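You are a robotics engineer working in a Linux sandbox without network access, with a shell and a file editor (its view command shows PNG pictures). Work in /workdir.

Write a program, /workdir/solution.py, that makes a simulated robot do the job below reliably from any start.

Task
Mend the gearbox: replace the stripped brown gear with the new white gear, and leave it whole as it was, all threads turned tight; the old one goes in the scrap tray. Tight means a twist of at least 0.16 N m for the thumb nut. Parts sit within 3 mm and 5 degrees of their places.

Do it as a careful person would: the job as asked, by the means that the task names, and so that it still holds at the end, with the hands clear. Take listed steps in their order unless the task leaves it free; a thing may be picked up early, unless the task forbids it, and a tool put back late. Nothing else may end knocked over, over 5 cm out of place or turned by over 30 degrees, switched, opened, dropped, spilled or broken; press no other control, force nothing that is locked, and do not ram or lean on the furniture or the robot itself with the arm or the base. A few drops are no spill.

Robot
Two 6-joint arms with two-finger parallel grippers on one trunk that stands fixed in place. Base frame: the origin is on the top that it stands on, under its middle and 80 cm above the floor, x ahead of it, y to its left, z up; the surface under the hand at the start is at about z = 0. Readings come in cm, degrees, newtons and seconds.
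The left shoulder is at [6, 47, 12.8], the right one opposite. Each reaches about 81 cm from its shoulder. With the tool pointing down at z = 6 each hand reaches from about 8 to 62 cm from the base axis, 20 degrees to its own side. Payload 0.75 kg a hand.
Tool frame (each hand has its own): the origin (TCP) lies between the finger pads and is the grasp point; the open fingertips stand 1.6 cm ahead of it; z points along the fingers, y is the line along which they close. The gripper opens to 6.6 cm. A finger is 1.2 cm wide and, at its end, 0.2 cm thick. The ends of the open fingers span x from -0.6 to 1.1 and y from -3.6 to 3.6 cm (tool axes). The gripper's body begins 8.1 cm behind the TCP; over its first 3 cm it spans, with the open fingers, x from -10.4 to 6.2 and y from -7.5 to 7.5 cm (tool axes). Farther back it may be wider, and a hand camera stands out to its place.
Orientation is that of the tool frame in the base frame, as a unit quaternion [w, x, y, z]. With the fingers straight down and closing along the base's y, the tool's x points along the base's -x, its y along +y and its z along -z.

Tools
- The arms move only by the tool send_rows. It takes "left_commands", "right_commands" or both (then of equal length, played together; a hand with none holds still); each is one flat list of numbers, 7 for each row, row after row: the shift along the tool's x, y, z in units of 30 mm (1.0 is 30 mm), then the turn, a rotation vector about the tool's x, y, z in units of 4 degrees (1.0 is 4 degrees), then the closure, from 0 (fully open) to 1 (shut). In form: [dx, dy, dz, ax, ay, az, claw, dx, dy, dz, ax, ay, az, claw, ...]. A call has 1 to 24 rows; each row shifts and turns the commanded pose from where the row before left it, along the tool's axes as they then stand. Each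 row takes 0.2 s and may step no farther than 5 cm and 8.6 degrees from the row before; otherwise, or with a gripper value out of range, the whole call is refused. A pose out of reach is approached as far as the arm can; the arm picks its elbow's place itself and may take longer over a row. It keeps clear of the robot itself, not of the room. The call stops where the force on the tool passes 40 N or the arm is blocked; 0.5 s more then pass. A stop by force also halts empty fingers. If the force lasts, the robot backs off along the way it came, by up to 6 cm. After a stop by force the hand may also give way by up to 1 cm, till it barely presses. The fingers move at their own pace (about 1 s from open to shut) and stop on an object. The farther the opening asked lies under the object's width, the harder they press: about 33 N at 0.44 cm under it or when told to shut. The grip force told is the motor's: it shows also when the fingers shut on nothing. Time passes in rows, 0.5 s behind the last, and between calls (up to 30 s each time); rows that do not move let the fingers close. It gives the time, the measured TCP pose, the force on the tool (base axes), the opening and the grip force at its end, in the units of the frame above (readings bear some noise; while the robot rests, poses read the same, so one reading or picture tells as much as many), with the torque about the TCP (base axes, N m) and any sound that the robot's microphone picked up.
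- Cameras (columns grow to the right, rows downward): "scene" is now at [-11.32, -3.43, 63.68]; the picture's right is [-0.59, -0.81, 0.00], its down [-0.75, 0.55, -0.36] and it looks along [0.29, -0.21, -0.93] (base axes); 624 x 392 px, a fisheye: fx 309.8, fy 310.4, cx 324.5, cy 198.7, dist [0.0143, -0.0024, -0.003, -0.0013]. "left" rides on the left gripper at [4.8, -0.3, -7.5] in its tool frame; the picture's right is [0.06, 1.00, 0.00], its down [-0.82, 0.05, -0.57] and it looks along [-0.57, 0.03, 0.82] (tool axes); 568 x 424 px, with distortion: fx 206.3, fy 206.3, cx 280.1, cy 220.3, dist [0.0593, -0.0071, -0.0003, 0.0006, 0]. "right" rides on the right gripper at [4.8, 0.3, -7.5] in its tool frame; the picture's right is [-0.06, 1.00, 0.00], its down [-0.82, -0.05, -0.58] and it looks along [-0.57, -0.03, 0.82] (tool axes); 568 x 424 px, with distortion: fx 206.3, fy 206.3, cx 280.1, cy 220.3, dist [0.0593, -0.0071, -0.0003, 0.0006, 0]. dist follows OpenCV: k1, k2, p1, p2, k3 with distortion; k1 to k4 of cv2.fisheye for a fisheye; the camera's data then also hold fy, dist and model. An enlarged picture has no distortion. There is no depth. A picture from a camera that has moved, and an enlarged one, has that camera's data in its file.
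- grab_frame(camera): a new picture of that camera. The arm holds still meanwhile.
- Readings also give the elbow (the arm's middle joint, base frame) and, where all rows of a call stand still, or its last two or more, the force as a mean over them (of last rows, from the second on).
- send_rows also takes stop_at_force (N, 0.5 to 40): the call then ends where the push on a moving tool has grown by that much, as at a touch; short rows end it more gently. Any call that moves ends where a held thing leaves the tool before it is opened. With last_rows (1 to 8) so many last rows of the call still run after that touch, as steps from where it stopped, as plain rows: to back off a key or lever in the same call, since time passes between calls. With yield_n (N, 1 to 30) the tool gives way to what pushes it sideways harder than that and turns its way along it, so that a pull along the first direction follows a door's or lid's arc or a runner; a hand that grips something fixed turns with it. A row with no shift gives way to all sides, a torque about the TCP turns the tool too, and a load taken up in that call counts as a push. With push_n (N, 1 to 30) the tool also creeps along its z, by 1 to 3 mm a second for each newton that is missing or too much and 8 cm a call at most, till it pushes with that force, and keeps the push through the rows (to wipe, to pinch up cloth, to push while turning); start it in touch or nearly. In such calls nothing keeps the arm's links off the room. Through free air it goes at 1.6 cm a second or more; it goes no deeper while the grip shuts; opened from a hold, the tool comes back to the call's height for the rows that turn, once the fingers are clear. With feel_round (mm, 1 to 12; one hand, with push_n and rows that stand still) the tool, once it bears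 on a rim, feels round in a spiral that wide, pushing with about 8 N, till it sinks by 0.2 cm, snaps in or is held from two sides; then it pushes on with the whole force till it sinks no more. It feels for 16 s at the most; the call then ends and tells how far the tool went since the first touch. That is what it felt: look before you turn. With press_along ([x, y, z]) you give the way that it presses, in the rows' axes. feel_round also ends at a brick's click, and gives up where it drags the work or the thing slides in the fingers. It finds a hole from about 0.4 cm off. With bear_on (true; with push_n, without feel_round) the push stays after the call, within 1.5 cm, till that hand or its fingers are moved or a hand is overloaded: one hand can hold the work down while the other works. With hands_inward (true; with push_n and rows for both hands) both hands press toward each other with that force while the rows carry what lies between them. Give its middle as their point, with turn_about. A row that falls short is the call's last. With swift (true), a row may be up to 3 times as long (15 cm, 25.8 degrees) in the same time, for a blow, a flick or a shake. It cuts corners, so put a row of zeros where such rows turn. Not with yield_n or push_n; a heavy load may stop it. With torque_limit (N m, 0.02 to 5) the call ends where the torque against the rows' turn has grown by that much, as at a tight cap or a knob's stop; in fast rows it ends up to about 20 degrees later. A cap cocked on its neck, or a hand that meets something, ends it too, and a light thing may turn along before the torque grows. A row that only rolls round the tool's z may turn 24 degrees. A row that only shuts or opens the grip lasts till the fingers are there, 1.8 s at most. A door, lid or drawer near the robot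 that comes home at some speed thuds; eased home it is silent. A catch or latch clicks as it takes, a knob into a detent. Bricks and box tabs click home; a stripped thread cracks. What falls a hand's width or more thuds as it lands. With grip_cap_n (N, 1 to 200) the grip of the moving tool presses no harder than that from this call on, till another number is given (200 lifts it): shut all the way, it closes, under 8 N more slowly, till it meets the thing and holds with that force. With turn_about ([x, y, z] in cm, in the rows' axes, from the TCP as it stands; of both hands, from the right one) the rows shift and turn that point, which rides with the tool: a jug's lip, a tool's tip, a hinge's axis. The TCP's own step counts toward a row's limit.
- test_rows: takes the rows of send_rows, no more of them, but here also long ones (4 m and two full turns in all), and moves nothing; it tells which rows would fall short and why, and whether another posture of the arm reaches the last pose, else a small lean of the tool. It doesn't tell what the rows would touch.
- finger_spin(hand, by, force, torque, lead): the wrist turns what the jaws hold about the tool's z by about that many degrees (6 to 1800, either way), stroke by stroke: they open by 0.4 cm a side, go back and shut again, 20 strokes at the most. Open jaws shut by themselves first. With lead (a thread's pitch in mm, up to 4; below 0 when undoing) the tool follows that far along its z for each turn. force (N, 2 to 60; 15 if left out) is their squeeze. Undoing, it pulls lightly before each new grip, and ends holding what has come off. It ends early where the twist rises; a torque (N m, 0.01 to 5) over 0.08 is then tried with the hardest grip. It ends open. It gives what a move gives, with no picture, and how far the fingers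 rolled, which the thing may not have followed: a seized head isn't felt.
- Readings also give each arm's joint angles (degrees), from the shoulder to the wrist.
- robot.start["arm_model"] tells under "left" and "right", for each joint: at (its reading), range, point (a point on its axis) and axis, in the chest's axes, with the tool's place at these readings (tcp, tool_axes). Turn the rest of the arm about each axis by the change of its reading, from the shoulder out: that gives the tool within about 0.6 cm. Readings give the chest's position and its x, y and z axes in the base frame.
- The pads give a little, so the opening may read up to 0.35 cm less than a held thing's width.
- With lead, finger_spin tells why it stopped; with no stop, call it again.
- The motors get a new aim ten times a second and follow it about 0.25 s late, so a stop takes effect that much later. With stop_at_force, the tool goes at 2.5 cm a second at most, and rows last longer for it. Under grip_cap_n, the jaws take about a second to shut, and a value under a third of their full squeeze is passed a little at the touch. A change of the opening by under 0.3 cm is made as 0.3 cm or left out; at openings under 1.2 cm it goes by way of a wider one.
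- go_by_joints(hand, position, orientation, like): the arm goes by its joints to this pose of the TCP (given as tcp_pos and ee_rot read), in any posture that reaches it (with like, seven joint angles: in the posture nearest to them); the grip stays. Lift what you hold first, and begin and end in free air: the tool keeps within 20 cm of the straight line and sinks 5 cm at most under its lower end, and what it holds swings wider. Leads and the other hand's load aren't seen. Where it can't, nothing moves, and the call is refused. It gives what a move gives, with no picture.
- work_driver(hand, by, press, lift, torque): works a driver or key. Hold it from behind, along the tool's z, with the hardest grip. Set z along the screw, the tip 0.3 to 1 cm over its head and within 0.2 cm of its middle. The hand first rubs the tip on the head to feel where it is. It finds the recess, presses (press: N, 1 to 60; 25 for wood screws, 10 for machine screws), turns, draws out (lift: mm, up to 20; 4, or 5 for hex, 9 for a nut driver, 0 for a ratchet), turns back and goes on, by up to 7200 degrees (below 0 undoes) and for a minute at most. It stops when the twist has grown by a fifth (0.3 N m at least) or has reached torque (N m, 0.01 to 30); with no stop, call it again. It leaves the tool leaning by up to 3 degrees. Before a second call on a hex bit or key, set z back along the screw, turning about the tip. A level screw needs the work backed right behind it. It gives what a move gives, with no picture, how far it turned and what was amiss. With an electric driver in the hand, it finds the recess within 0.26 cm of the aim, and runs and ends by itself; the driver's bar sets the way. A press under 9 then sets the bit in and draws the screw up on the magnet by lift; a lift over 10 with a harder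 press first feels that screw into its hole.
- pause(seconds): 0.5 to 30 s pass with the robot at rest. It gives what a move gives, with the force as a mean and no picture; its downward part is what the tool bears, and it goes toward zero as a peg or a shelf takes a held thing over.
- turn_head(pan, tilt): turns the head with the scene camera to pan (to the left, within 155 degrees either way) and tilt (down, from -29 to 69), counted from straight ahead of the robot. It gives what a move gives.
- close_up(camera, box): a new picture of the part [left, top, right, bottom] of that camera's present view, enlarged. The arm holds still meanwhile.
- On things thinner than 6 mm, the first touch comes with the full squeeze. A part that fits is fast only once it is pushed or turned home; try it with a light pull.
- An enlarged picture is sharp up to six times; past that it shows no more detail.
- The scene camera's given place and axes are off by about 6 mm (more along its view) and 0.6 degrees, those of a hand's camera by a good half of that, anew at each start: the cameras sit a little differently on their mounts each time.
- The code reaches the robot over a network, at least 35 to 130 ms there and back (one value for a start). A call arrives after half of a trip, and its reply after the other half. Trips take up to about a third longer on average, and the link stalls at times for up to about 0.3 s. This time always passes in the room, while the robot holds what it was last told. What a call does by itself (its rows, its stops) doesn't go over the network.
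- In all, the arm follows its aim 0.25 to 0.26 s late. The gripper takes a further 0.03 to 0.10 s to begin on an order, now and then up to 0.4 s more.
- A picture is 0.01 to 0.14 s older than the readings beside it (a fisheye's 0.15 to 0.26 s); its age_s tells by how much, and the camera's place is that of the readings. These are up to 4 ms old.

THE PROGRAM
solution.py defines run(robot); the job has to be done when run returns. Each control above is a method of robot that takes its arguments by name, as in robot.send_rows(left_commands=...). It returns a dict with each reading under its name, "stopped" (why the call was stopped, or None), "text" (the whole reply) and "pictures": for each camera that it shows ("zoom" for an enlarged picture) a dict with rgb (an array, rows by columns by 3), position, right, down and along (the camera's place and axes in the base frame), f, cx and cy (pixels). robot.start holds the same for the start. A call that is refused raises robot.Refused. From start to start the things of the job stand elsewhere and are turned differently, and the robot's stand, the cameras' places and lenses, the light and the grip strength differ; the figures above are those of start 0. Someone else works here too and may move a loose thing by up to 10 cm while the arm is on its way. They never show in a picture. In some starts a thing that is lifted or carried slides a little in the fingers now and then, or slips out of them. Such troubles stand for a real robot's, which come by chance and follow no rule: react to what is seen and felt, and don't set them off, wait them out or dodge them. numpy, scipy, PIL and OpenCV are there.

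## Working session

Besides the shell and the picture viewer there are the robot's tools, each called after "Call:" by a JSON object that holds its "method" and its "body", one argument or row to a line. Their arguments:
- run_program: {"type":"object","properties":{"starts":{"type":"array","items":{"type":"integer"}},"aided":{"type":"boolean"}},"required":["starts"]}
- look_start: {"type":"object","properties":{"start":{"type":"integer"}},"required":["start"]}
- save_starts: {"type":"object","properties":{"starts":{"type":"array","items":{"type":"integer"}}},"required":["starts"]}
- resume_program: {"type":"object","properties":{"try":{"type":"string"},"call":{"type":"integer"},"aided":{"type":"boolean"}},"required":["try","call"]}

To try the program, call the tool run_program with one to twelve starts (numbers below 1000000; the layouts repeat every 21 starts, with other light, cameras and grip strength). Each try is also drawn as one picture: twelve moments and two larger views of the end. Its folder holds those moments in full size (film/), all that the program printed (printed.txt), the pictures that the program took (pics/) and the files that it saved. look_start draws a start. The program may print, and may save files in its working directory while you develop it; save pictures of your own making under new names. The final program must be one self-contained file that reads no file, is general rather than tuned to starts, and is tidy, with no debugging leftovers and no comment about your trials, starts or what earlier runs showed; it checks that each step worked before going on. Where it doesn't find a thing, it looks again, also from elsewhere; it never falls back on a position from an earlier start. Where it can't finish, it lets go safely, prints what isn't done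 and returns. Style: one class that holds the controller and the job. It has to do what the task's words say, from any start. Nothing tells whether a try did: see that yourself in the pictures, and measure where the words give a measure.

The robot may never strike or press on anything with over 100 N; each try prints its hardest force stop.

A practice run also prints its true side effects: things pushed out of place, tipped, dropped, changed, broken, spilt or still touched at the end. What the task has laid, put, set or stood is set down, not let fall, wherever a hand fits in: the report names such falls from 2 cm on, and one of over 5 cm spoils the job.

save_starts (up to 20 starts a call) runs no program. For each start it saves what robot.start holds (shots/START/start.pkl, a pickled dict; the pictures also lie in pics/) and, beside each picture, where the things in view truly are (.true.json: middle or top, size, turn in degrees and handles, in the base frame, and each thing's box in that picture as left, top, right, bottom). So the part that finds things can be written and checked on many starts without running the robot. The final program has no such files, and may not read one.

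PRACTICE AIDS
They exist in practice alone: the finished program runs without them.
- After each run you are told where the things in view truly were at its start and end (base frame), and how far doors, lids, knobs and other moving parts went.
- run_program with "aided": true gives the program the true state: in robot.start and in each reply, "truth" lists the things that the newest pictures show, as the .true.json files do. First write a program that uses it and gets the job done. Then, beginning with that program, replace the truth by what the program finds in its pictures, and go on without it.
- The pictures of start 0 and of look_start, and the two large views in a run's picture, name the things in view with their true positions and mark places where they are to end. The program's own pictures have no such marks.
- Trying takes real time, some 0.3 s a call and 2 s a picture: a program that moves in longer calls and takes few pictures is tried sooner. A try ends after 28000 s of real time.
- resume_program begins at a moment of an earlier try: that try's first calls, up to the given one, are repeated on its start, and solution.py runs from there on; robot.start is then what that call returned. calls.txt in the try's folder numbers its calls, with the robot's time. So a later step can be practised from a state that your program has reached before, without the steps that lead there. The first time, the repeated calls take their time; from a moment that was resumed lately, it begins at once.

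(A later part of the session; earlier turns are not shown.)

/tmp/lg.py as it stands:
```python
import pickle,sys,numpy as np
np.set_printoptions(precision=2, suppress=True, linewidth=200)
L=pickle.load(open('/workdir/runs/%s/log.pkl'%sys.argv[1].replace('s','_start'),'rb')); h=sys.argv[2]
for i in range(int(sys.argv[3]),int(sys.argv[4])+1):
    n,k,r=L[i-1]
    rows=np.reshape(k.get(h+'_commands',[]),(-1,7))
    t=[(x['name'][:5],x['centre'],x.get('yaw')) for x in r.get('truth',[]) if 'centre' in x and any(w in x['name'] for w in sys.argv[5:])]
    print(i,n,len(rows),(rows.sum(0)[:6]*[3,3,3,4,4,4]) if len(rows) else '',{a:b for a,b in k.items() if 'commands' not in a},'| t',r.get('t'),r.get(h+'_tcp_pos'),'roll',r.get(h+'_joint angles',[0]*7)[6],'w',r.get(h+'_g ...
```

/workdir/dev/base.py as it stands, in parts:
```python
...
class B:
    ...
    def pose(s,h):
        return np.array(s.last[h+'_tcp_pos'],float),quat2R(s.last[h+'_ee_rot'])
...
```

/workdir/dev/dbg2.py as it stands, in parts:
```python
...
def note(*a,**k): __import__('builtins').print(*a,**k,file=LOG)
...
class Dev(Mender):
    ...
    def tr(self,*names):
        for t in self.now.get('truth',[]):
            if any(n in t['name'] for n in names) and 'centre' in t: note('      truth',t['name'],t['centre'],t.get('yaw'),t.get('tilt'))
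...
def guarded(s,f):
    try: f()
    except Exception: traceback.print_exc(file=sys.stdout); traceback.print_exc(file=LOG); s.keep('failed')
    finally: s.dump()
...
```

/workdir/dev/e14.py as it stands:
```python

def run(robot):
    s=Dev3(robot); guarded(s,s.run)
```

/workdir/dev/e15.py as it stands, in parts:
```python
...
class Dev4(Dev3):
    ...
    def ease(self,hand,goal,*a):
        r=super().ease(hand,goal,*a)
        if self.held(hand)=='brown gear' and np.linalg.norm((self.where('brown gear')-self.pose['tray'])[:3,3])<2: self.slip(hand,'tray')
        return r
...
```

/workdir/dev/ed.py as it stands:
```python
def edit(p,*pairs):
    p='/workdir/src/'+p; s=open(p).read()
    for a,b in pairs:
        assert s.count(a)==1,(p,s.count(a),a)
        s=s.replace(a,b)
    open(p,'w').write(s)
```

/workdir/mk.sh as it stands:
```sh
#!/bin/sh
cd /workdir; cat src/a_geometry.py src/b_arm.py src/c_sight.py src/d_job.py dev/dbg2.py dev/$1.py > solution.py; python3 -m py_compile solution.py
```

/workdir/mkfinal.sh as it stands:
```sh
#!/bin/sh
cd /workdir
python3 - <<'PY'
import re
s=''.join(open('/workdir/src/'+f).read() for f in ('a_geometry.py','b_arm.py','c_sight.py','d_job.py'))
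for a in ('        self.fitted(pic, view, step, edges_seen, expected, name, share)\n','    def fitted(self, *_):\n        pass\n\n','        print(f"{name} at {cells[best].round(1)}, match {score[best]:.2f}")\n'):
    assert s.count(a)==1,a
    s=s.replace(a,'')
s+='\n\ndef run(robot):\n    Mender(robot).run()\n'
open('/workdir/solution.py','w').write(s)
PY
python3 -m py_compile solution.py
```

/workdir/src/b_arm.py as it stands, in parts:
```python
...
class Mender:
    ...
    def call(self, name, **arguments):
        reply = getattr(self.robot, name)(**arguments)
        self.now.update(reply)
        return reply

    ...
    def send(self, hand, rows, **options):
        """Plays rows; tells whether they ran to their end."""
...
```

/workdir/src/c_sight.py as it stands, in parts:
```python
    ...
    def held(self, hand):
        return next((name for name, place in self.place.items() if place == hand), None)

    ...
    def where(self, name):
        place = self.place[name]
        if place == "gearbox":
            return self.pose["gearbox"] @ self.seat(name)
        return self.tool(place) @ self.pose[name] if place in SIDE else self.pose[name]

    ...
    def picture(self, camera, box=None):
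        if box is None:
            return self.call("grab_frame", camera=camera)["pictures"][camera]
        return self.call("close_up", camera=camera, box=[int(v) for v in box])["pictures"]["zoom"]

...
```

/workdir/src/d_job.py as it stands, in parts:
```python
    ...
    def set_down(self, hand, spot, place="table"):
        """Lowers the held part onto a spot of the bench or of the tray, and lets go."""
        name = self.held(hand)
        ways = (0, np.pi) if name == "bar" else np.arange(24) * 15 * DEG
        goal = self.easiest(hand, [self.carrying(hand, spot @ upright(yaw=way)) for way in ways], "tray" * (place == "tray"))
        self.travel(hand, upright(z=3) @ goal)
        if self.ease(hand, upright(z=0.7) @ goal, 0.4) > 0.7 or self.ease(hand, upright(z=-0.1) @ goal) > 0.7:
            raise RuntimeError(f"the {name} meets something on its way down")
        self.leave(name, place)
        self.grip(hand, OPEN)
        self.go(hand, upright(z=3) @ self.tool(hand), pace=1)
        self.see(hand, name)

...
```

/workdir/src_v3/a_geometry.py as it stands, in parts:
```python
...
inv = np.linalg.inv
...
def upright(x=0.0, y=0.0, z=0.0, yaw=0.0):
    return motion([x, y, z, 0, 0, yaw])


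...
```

```bash
cd /workdir; python3 - <<'EOF'
exec(open('/workdir/dev/ed.py').read())
edit('d_job.py',
('''        if self.ease(hand, upright(z=0.7) @ goal, 0.4) > 0.7 or self.ease(hand, upright(z=-0.1) @ goal) > 0.7:
            raise RuntimeError(f"the {name} meets something on its way down")
''','''        if self.ease(hand, upright(z=0.7) @ goal, 0.4) > 0.7:
            raise RuntimeError(f"the {name} meets something on its way down")
        self.ease(hand, upright(z=-0.1) @ goal)
'''))
EOF
for r in 025_start213 023_start105; do grep -n turn_head runs/$r/calls.txt; n=$(grep turn_head runs/$r/calls.txt | sed -n 2p | cut -d' ' -f1); sed -n "$((n-16)),$((n+1))p" runs/$r/calls.txt | tr '\n' ';'; echo; done; python3 /tmp/lg.py 020s12 left 236 238 bar | cut -c1-260;  python3 /tmp/lg.py 021s15 right 139 143 nut | cut -c1-260; python3 /tmp/lg.py 021s30 right 145 149 bar | cut -c1-260; python3 /tmp/lg.py 024s105 right 204 205 brown | cut -c1-260
```

```text
5:5 10.6 s turn_head
190:190 271.4 s turn_head
174 243.2 s grab_frame;175 244.2 s send_rows;176 245.2 s send_rows;177 249.0 s send_rows;178 249.8 s send_rows;179 251.8 s send_rows;180 252.6 s send_rows;181 258.0 s send_rows;182 259.1 s send_rows;183 260.8 s send_rows;184 263.1 s send_rows;185 263.8 s send_rows;186 265.2 s send_rows;187 265.9 s send_rows;188 267.5 s send_rows;189 270.3 s send_rows;190 271.4 s turn_head;191 271.4 s grab_frame;
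4:4 8.4 s turn_head
187:187 281.1 s turn_head
171 260.6 s send_rows;172 260.7 s close_up;173 261.9 s send_rows;174 263.3 s send_rows;175 265.3 s send_rows;176 266.1 s send_rows;177 266.2 s grab_frame;178 267.3 s send_rows;179 269.2 s send_rows;180 270.4 s send_rows;181 272.6 s send_rows;182 273.8 s send_rows;183 275.0 s send_rows;184 275.8 s send_rows;185 276.8 s send_rows;186 280.0 s send_rows;187 281.1 s turn_head;188 281.1 s grab_frame;
236 send_rows 5 [ 0.04  0.21  1.59 -0.03 -0.04 -0.39] {'stop_at_force': 7} | t 353.1 [7.84, 20.21, 1.65] roll -1.5 w 3.78 F [0.3, -0.1, 2.0] T 0.05  [('beari', [8.3, 21.1, 0.4], -90.0)]
237 send_rows 1 [0. 0. 0. 0. 0. 0.] {} | t 354.2 [7.84, 20.23, 1.6] roll -1.5 w 2.11 F [-0.3, -1.9, 6.2] T -0.08  [('beari', [8.3, 21.1, 0.4], -90.0)]
238 send_rows 6 [-0.74  0.09 -9.51 -0.2  -1.28  0.13] {} | t 356.1 [7.8, 20.34, 10.33] roll -1.7 w 0.0 F [-0.8, 0.3, -2.4] T 0.04 stopped in row 6 (left hand):  [('beari', [7.3, 21.2, 0.4], -90.0)]
139 send_rows 6 [ 0.21 -0.28 -1.72  0.29  0.48  0.38] {'stop_at_force': 7} | t 223.2 [15.44, -19.33, 9.52] roll -163.2 w 2.28 F [1.0, 0.1, -2.2] T 0.06  [('thumb', [26.7, -18.2, 0.7], -177.0), ('thumb', [15.3, -18.2, 8.2], 18.0)]
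140 send_rows 1 [-0.08 -0.04 -1.24 -0.02  0.   -0.32] {} | t 224.1 [15.39, -19.33, 10.73] roll -163.2 w 2.28 F [0.3, 0.7, -2.3] T 0.05  [('thumb', [26.7, -18.2, 0.7], -177.0), ('thumb', [15.3, -18.2, 9.5], 18.0)]
141 send_rows 24 [ -1.24   5.01   0.75  -0.58   0.16 151.17] {} | t 229.6 [11.81, -25.18, 10.81] roll -8.6 w 2.22 F [1.7, 3.0, 0.8] T 0.07  [('thumb', [26.7, -18.2, 0.7], -177.0), ('thumb', [11.6, -24.5, 9.3], -143.0)]
142 send_rows 1 [ 0.27  0.1   0.02 -0.01  0.03  6.3 ] {} | t 230.4 [11.68, -25.4, 10.89] roll -2.1 w 2.22 F [-0.1, 3.3, 0.1] T 0.06  [('thumb', [26.7, -18.2, 0.7], -177.0), ('thumb', [11.4, -24.7, 9.4], -149.0)]
143 send_rows 4 [-0.24 -0.66  6.1   0.19  0.79  1.52] {} | t 232.0 [12.07, -25.61, 5.03] roll -2.0 w 0.0 F [-1.0, 0.7, 1.5] T -0.06 stopped in row 4 (right hand): [('thumb', [26.7, -18.2, 0.7], -177.0), ('thumb', [11.6, -24.9, 0.7], -150.0)]
145 send_rows 12 [-0.56 -0.15 -3.52  0.6  -1.53 -0.24] {'stop_at_force': 7} | t 239.2 [14.29, -23.53, 9.39] roll -23.4 w 2.1 F [0.4, 0.1, -3.0] T 0.03  [('beari', [14.6, -23.6, 8.0], -83.0)]
146 send_rows 1 [-0.01  0.04 -1.18 -0.05 -0.02 -0.11] {} | t 240.1 [14.28, -23.51, 10.51] roll -23.8 w 2.1 F [-0.2, -0.1, -3.0] T -0.06  [('beari', [14.6, -23.6, 9.2], -83.0)]
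147 send_rows 5 [-5.69 -9.33  0.08 -0.19  0.52  7.29] {} | t 241.7 [23.42, -17.86, 10.81] roll -27.7 w 2.1 F [-1.5, -2.8, -1.3] T -0.04  [('beari', [23.6, -18.0, 9.5], -90.0)]
148 send_rows 5 [ 0.27  0.09  6.4  -0.18  0.71  0.04] {} | t 243.3 [23.54, -17.59, 4.86] roll -28.2 w 2.1 F [1.3, 1.5, 0.5] T 0.03  [('beari', [23.7, -17.7, 3.5], -90.0)]
149 send_rows 6 [ 0.25 -0.12  2.36  0.48  0.12  0.57] {'stop_at_force': 7} | t 244.6 [23.61, -17.75, 3.41] roll -27.4 w 0.0 F [0.8, 0.5, 2.9] T 0.0 stopped in row 5 (right hand): [('beari', [23.7, -17.8, 0.4], -90.0)]
204 send_rows 1 [0. 0. 0. 0. 0. 0.] {} | t 298.4 [20.44, -8.38, 5.01] roll -11.1 w 2.05 F [0.6, 0.5, 6.1] T -0.05  [('strip', [19.8, -7.8, 3.5], -94.0)]
205 send_rows 17 [-0.34 -0.13 -5.17  0.53 -1.5   0.56] {'stop_at_force': 7} | t 301.4 [20.41, -8.49, 6.53] roll -11.1 w 0.56 F [-0.4, -1.5, -2.1] T 0.0 stopped in row 10 (right hand) [('strip', [19.8, -7.8, 3.5], -93.0)]
```

```bash
cd /workdir; sed -n 1,4p dev/e14.py > dev/e16.py; cat >> dev/e16.py <<'EOF'
class Dev4(Dev3):
    done=set()
    def slip(self,hand,tag):
        name=self.held(hand)
        if (name,tag) in self.done: return
        self.done.add((name,tag)); note('INJECT',name,tag,'at',(inv(self.pose['gearbox'])@self.where(name))[:3,3])
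        self.call('send_rows',**{hand+'_commands':[0]*6+[1-2.9/6.6]})
        self.call('send_rows',**{hand+'_commands':[0]*6+[1]})
        self.picture(hand); self.tr('nut','bar','gear')
        self.send(hand,[[0]*6+[1]])
    def settle(self,hand,goal,within=.05,tries=8):
        super().settle(hand,goal,within,tries)
        if within==0.06 and self.held(hand): self.slip(hand,'on')
    def ease(self,hand,goal,*a):
        if self.held(hand)=='brown gear' and np.linalg.norm((self.where('brown gear')-self.pose['tray'])[:2,3])<2: self.slip(hand,'tray')
        r=super().ease(hand,goal,*a)
        if self.held(hand)=='first nut' and 0.4<self.where('first nut')[2,3]<1: self.slip(hand,'slide')
        return r
def run(robot):
    s=Dev4(robot); guarded(s,s.run)
EOF
./mk.sh e16
```

```text
(no output)
```

Call:
{"method": "run_program", "body": {
  "starts": [210,212,218],
  "aided": true
}}

```text
start 210: the program ran to its end; ended at 930 s after 652 calls; force stops 0; side effects: none; picture: runs/028_start210/film.png
truly, at the start (base frame, cm): gearbox base middle [19.4, -9.4, 3.4], turned -101.0 degrees; brass pinion middle [20.5, -4.1, 3.5], turned -101.0 degrees; white gear middle [15.1, 19.3, 1.2], turned 13.0 degrees; black output wheel middle [18.7, -13.1, 3.5], turned -101.0 degrees; bearing bar middle [19.4, -9.4, 5.3], turned -101.0 degrees; thumb nut middle [21.2, -0.8, 6.4], turned -101.0 degrees; thumb nut middle [17.7, -18.0, 6.4], turned -101.0 degrees; stripped brown gear middle [19.7, -7.8, 3.5], turned -94.0 degrees; scrap tray top [0.0, -21.0, 0.4], turned -90.0 degrees; spray bottle trigger middle [38.7, -49.1, 22.5], turned to -0.0 degrees (shut 0.0, open 20.0); spray bottle middle [40.0, -52.5, 13.5], turned -70.0 degrees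; dowel pin middle [41.6, 39.1, 2.9], turned -90.0 degrees; dowel pin middle [36.4, 39.1, 2.9], turned -90.0 degrees; sponge middle [26.0, -52.0, 1.6]; dowel pin middle [41.6, 33.9, 2.9], turned -90.0 degrees; dowel pin middle [36.4, 33.9, 2.9], turned -90.0 degrees
truly, at the end (base frame, cm): gearbox base middle [19.4, -9.4, 3.4], turned -102.0 degrees; brass pinion middle [20.5, -4.1, 3.5], turned -101.0 degrees; white gear middle [19.7, -7.9, 3.5], turned -5.0 degrees; black output wheel middle [18.6, -13.2, 3.5], turned -102.0 degrees; bearing bar middle [19.4, -9.5, 5.3], turned -102.0 degrees; thumb nut middle [21.2, -0.8, 6.3], turned 104.0 degrees; thumb nut middle [17.6, -18.0, 6.3], turned -162.0 degrees; stripped brown gear middle [0.1, -21.0, 1.6], turned -74.0 degrees; scrap tray top [0.0, -21.0, 0.4], turned -90.0 degrees; dowel pin middle [36.4, 33.9, 2.9], turned -90.0 degrees; dowel pin middle [36.4, 39.1, 2.9], turned -90.0 degrees; pin stand middle [39.0, 36.5, 0.9], turned -90.0 degrees; sponge middle [26.0, -52.0, 1.6]; dowel pin middle [41.6, 33.9, 2.9], turned -90.0 degrees; dowel pin middle [41.6, 39.1, 2.9], turned -90.0 degrees; steel parts dish middle [39.0, -29.0, 2.1], turned -90.0 degrees
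truly, parts that move: spray bottle trigger turns from 0 (shut) to 20 (open) degrees: -0 at the start, -0 to -0 on the way, -0 at the end; index table disc turns from 0 (shut) to 360 (open) degrees: 0 at the start, 0 to 0 on the way, 0 at the end; bench scale tare button slides from 0 (shut) to 2 (open) mm: -0 at the start, -0 to -0 on the way, -0 at the end
Trouble: the brown gear slipped out of the fingers.
Trouble: the white gear slipped out of the fingers.
Trouble: the bar slipped out of the fingers.
The gearbox is mended.

start 212: the program ran to its end; ended at 970 s after 676 calls; force stops 0; side effects: none; picture: runs/028_start212/film.png
truly, at the start (base frame, cm): gearbox base middle [17.4, 6.3, 3.4], turned -49.0 degrees; brass pinion middle [13.8, 10.4, 3.5], turned -49.0 degrees; white gear middle [4.7, 22.7, 1.2], turned -62.0 degrees; black output wheel middle [19.9, 3.5, 3.5], turned -49.0 degrees; bearing bar middle [17.4, 6.3, 5.3], turned -49.0 degrees; thumb nut middle [11.5, 12.9, 6.4], turned -49.0 degrees; thumb nut middle [23.2, -0.3, 6.4], turned -49.0 degrees; stripped brown gear middle [16.3, 7.5, 3.5], turned -41.0 degrees; scrap tray top [10.6, -19.9, 0.4], turned -109.0 degrees; bench scale middle [42.5, -10.0, 0.9], turned -90.0 degrees; bench scale tare button middle [33.9, -15.5, 1.9], slid to -0.0 (shut 0.0, open 0.2); usb stick middle [34.5, 9.5, 0.4], turned -87.0 degrees; usb stick middle [40.0, 10.0, 0.4], turned -96.0 degrees; usb stick middle [45.5, 10.0, 0.4], turned -82.0 degrees; usb stick middle [34.0, 20.0, 0.4], turned -94.0 degrees; dowel pin middle [36.4, 33.9, 2.9], turned -90.0 degrees
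truly, at the end (base frame, cm): gearbox base middle [17.4, 6.4, 3.4], turned -49.0 degrees; brass pinion middle [13.8, 10.5, 3.5], turned -49.0 degrees; white gear middle [16.3, 7.6, 3.5], turned -28.0 degrees; black output wheel middle [19.9, 3.5, 3.5], turned -49.0 degrees; bearing bar middle [17.4, 6.4, 5.3], turned -49.0 degrees; thumb nut middle [11.6, 13.0, 6.3], turned 146.0 degrees; thumb nut middle [23.1, -0.3, 6.3], turned -55.0 degrees; stripped brown gear middle [10.7, -20.0, 1.6], turned -63.0 degrees; scrap tray top [10.6, -19.9, 0.4], turned -109.0 degrees; dowel pin middle [36.4, 33.9, 2.9], turned -90.0 degrees; dowel pin middle [36.4, 39.1, 2.9], turned -90.0 degrees; sponge middle [26.0, -52.0, 1.6]; pin stand middle [39.0, 36.5, 0.9], turned -90.0 degrees; dowel pin middle [41.6, 33.9, 2.9], turned -90.0 degrees; steel parts dish middle [39.0, -29.0, 2.1], turned -90.0 degrees; dowel pin middle [41.6, 39.1, 2.9], turned -90.0 degrees
truly, parts that move: bench scale tare button slides from 0 (shut) to 2 (open) mm: -0 at the start, -0 to -0 on the way, -0 at the end; spray bottle trigger turns from 0 (shut) to 20 (open) degrees: -0 at the start, -0 to -0 on the way, -0 at the end
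Trouble: the brown gear slipped out of the fingers.
Trouble: the white gear isn't seen where it should be.
Trouble: the white gear slipped out of the fingers.
Trouble: the bar slipped out of the fingers.
Trouble: the second nut slipped out of the fingers.
The gearbox is mended.

start 218: the program ran to its end; ended at 895 s after 646 calls; force stops 0; side effects: none; picture: runs/028_start218/film.png
truly, at the start (base frame, cm): gearbox base middle [18.5, -22.7, 3.4], turned -54.0 degrees; brass pinion middle [15.3, -18.2, 3.5], turned -54.0 degrees; white gear middle [10.2, 12.4, 1.2], turned 62.0 degrees; black output wheel middle [20.7, -25.7, 3.5], turned -54.0 degrees; bearing bar middle [18.5, -22.6, 5.3], turned -54.0 degrees; thumb nut middle [13.3, -15.5, 6.4], turned -54.0 degrees; thumb nut middle [23.6, -29.8, 6.4], turned -54.0 degrees; stripped brown gear middle [17.5, -21.3, 3.5], turned -46.0 degrees; scrap tray top [0.0, -21.0, 0.4], turned -90.0 degrees; dowel pin middle [41.6, 39.1, 2.9], turned -90.0 degrees; dowel pin middle [36.4, 39.1, 2.9], turned -90.0 degrees; spray bottle trigger middle [38.7, -49.1, 22.5], turned to -0.0 degrees (shut 0.0, open 20.0); dowel pin middle [41.6, 33.9, 2.9], turned -90.0 degrees; dowel pin middle [36.4, 33.9, 2.9], turned -90.0 degrees; pin stand middle [39.0, 36.5, 0.9], turned -90.0 degrees; spray bottle middle [40.0, -52.5, 13.5], turned -70.0 degrees
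truly, at the end (base frame, cm): gearbox base middle [18.3, -22.8, 3.4], turned -54.0 degrees; brass pinion middle [15.1, -18.4, 3.5], turned -54.0 degrees; white gear middle [17.3, -21.5, 3.5], turned 104.0 degrees; black output wheel middle [20.5, -25.9, 3.5], turned -54.0 degrees; bearing bar middle [18.2, -22.8, 5.3], turned -54.0 degrees; thumb nut middle [13.1, -15.7, 6.3], turned -120.0 degrees; thumb nut middle [23.5, -29.9, 6.3], turned -39.0 degrees; stripped brown gear middle [0.0, -21.3, 1.6], turned -135.0 degrees; scrap tray top [0.0, -21.0, 0.4], turned -90.0 degrees; dowel pin middle [36.4, 33.9, 2.9], turned -90.0 degrees; dowel pin middle [36.4, 39.1, 2.9], turned -90.0 degrees; pin stand middle [39.0, 36.5, 0.9], turned -90.0 degrees; dowel pin middle [41.6, 33.9, 2.9], turned -90.0 degrees; sponge middle [26.0, -52.0, 1.6]; dowel pin middle [41.6, 39.1, 2.9], turned -90.0 degrees; steel parts dish middle [39.0, -29.0, 2.1], turned -90.0 degrees
truly, parts that move: spray bottle trigger turns from 0 (shut) to 20 (open) degrees: -0 at the start, -0 to -0 on the way, -0 at the end; bench scale tare button slides from 0 (shut) to 2 (open) mm: -0 at the start, -0 to -0 on the way, -0 at the end
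Trouble: the brown gear slipped out of the fingers.
Trouble: the white gear slipped out of the fingers.
Trouble: the bar slipped out of the fingers.
The gearbox is mended.
```

```bash
cd /workdir; ./mkfinal.sh; cp solution.py final_v4.py
```

```text
(no output)
```

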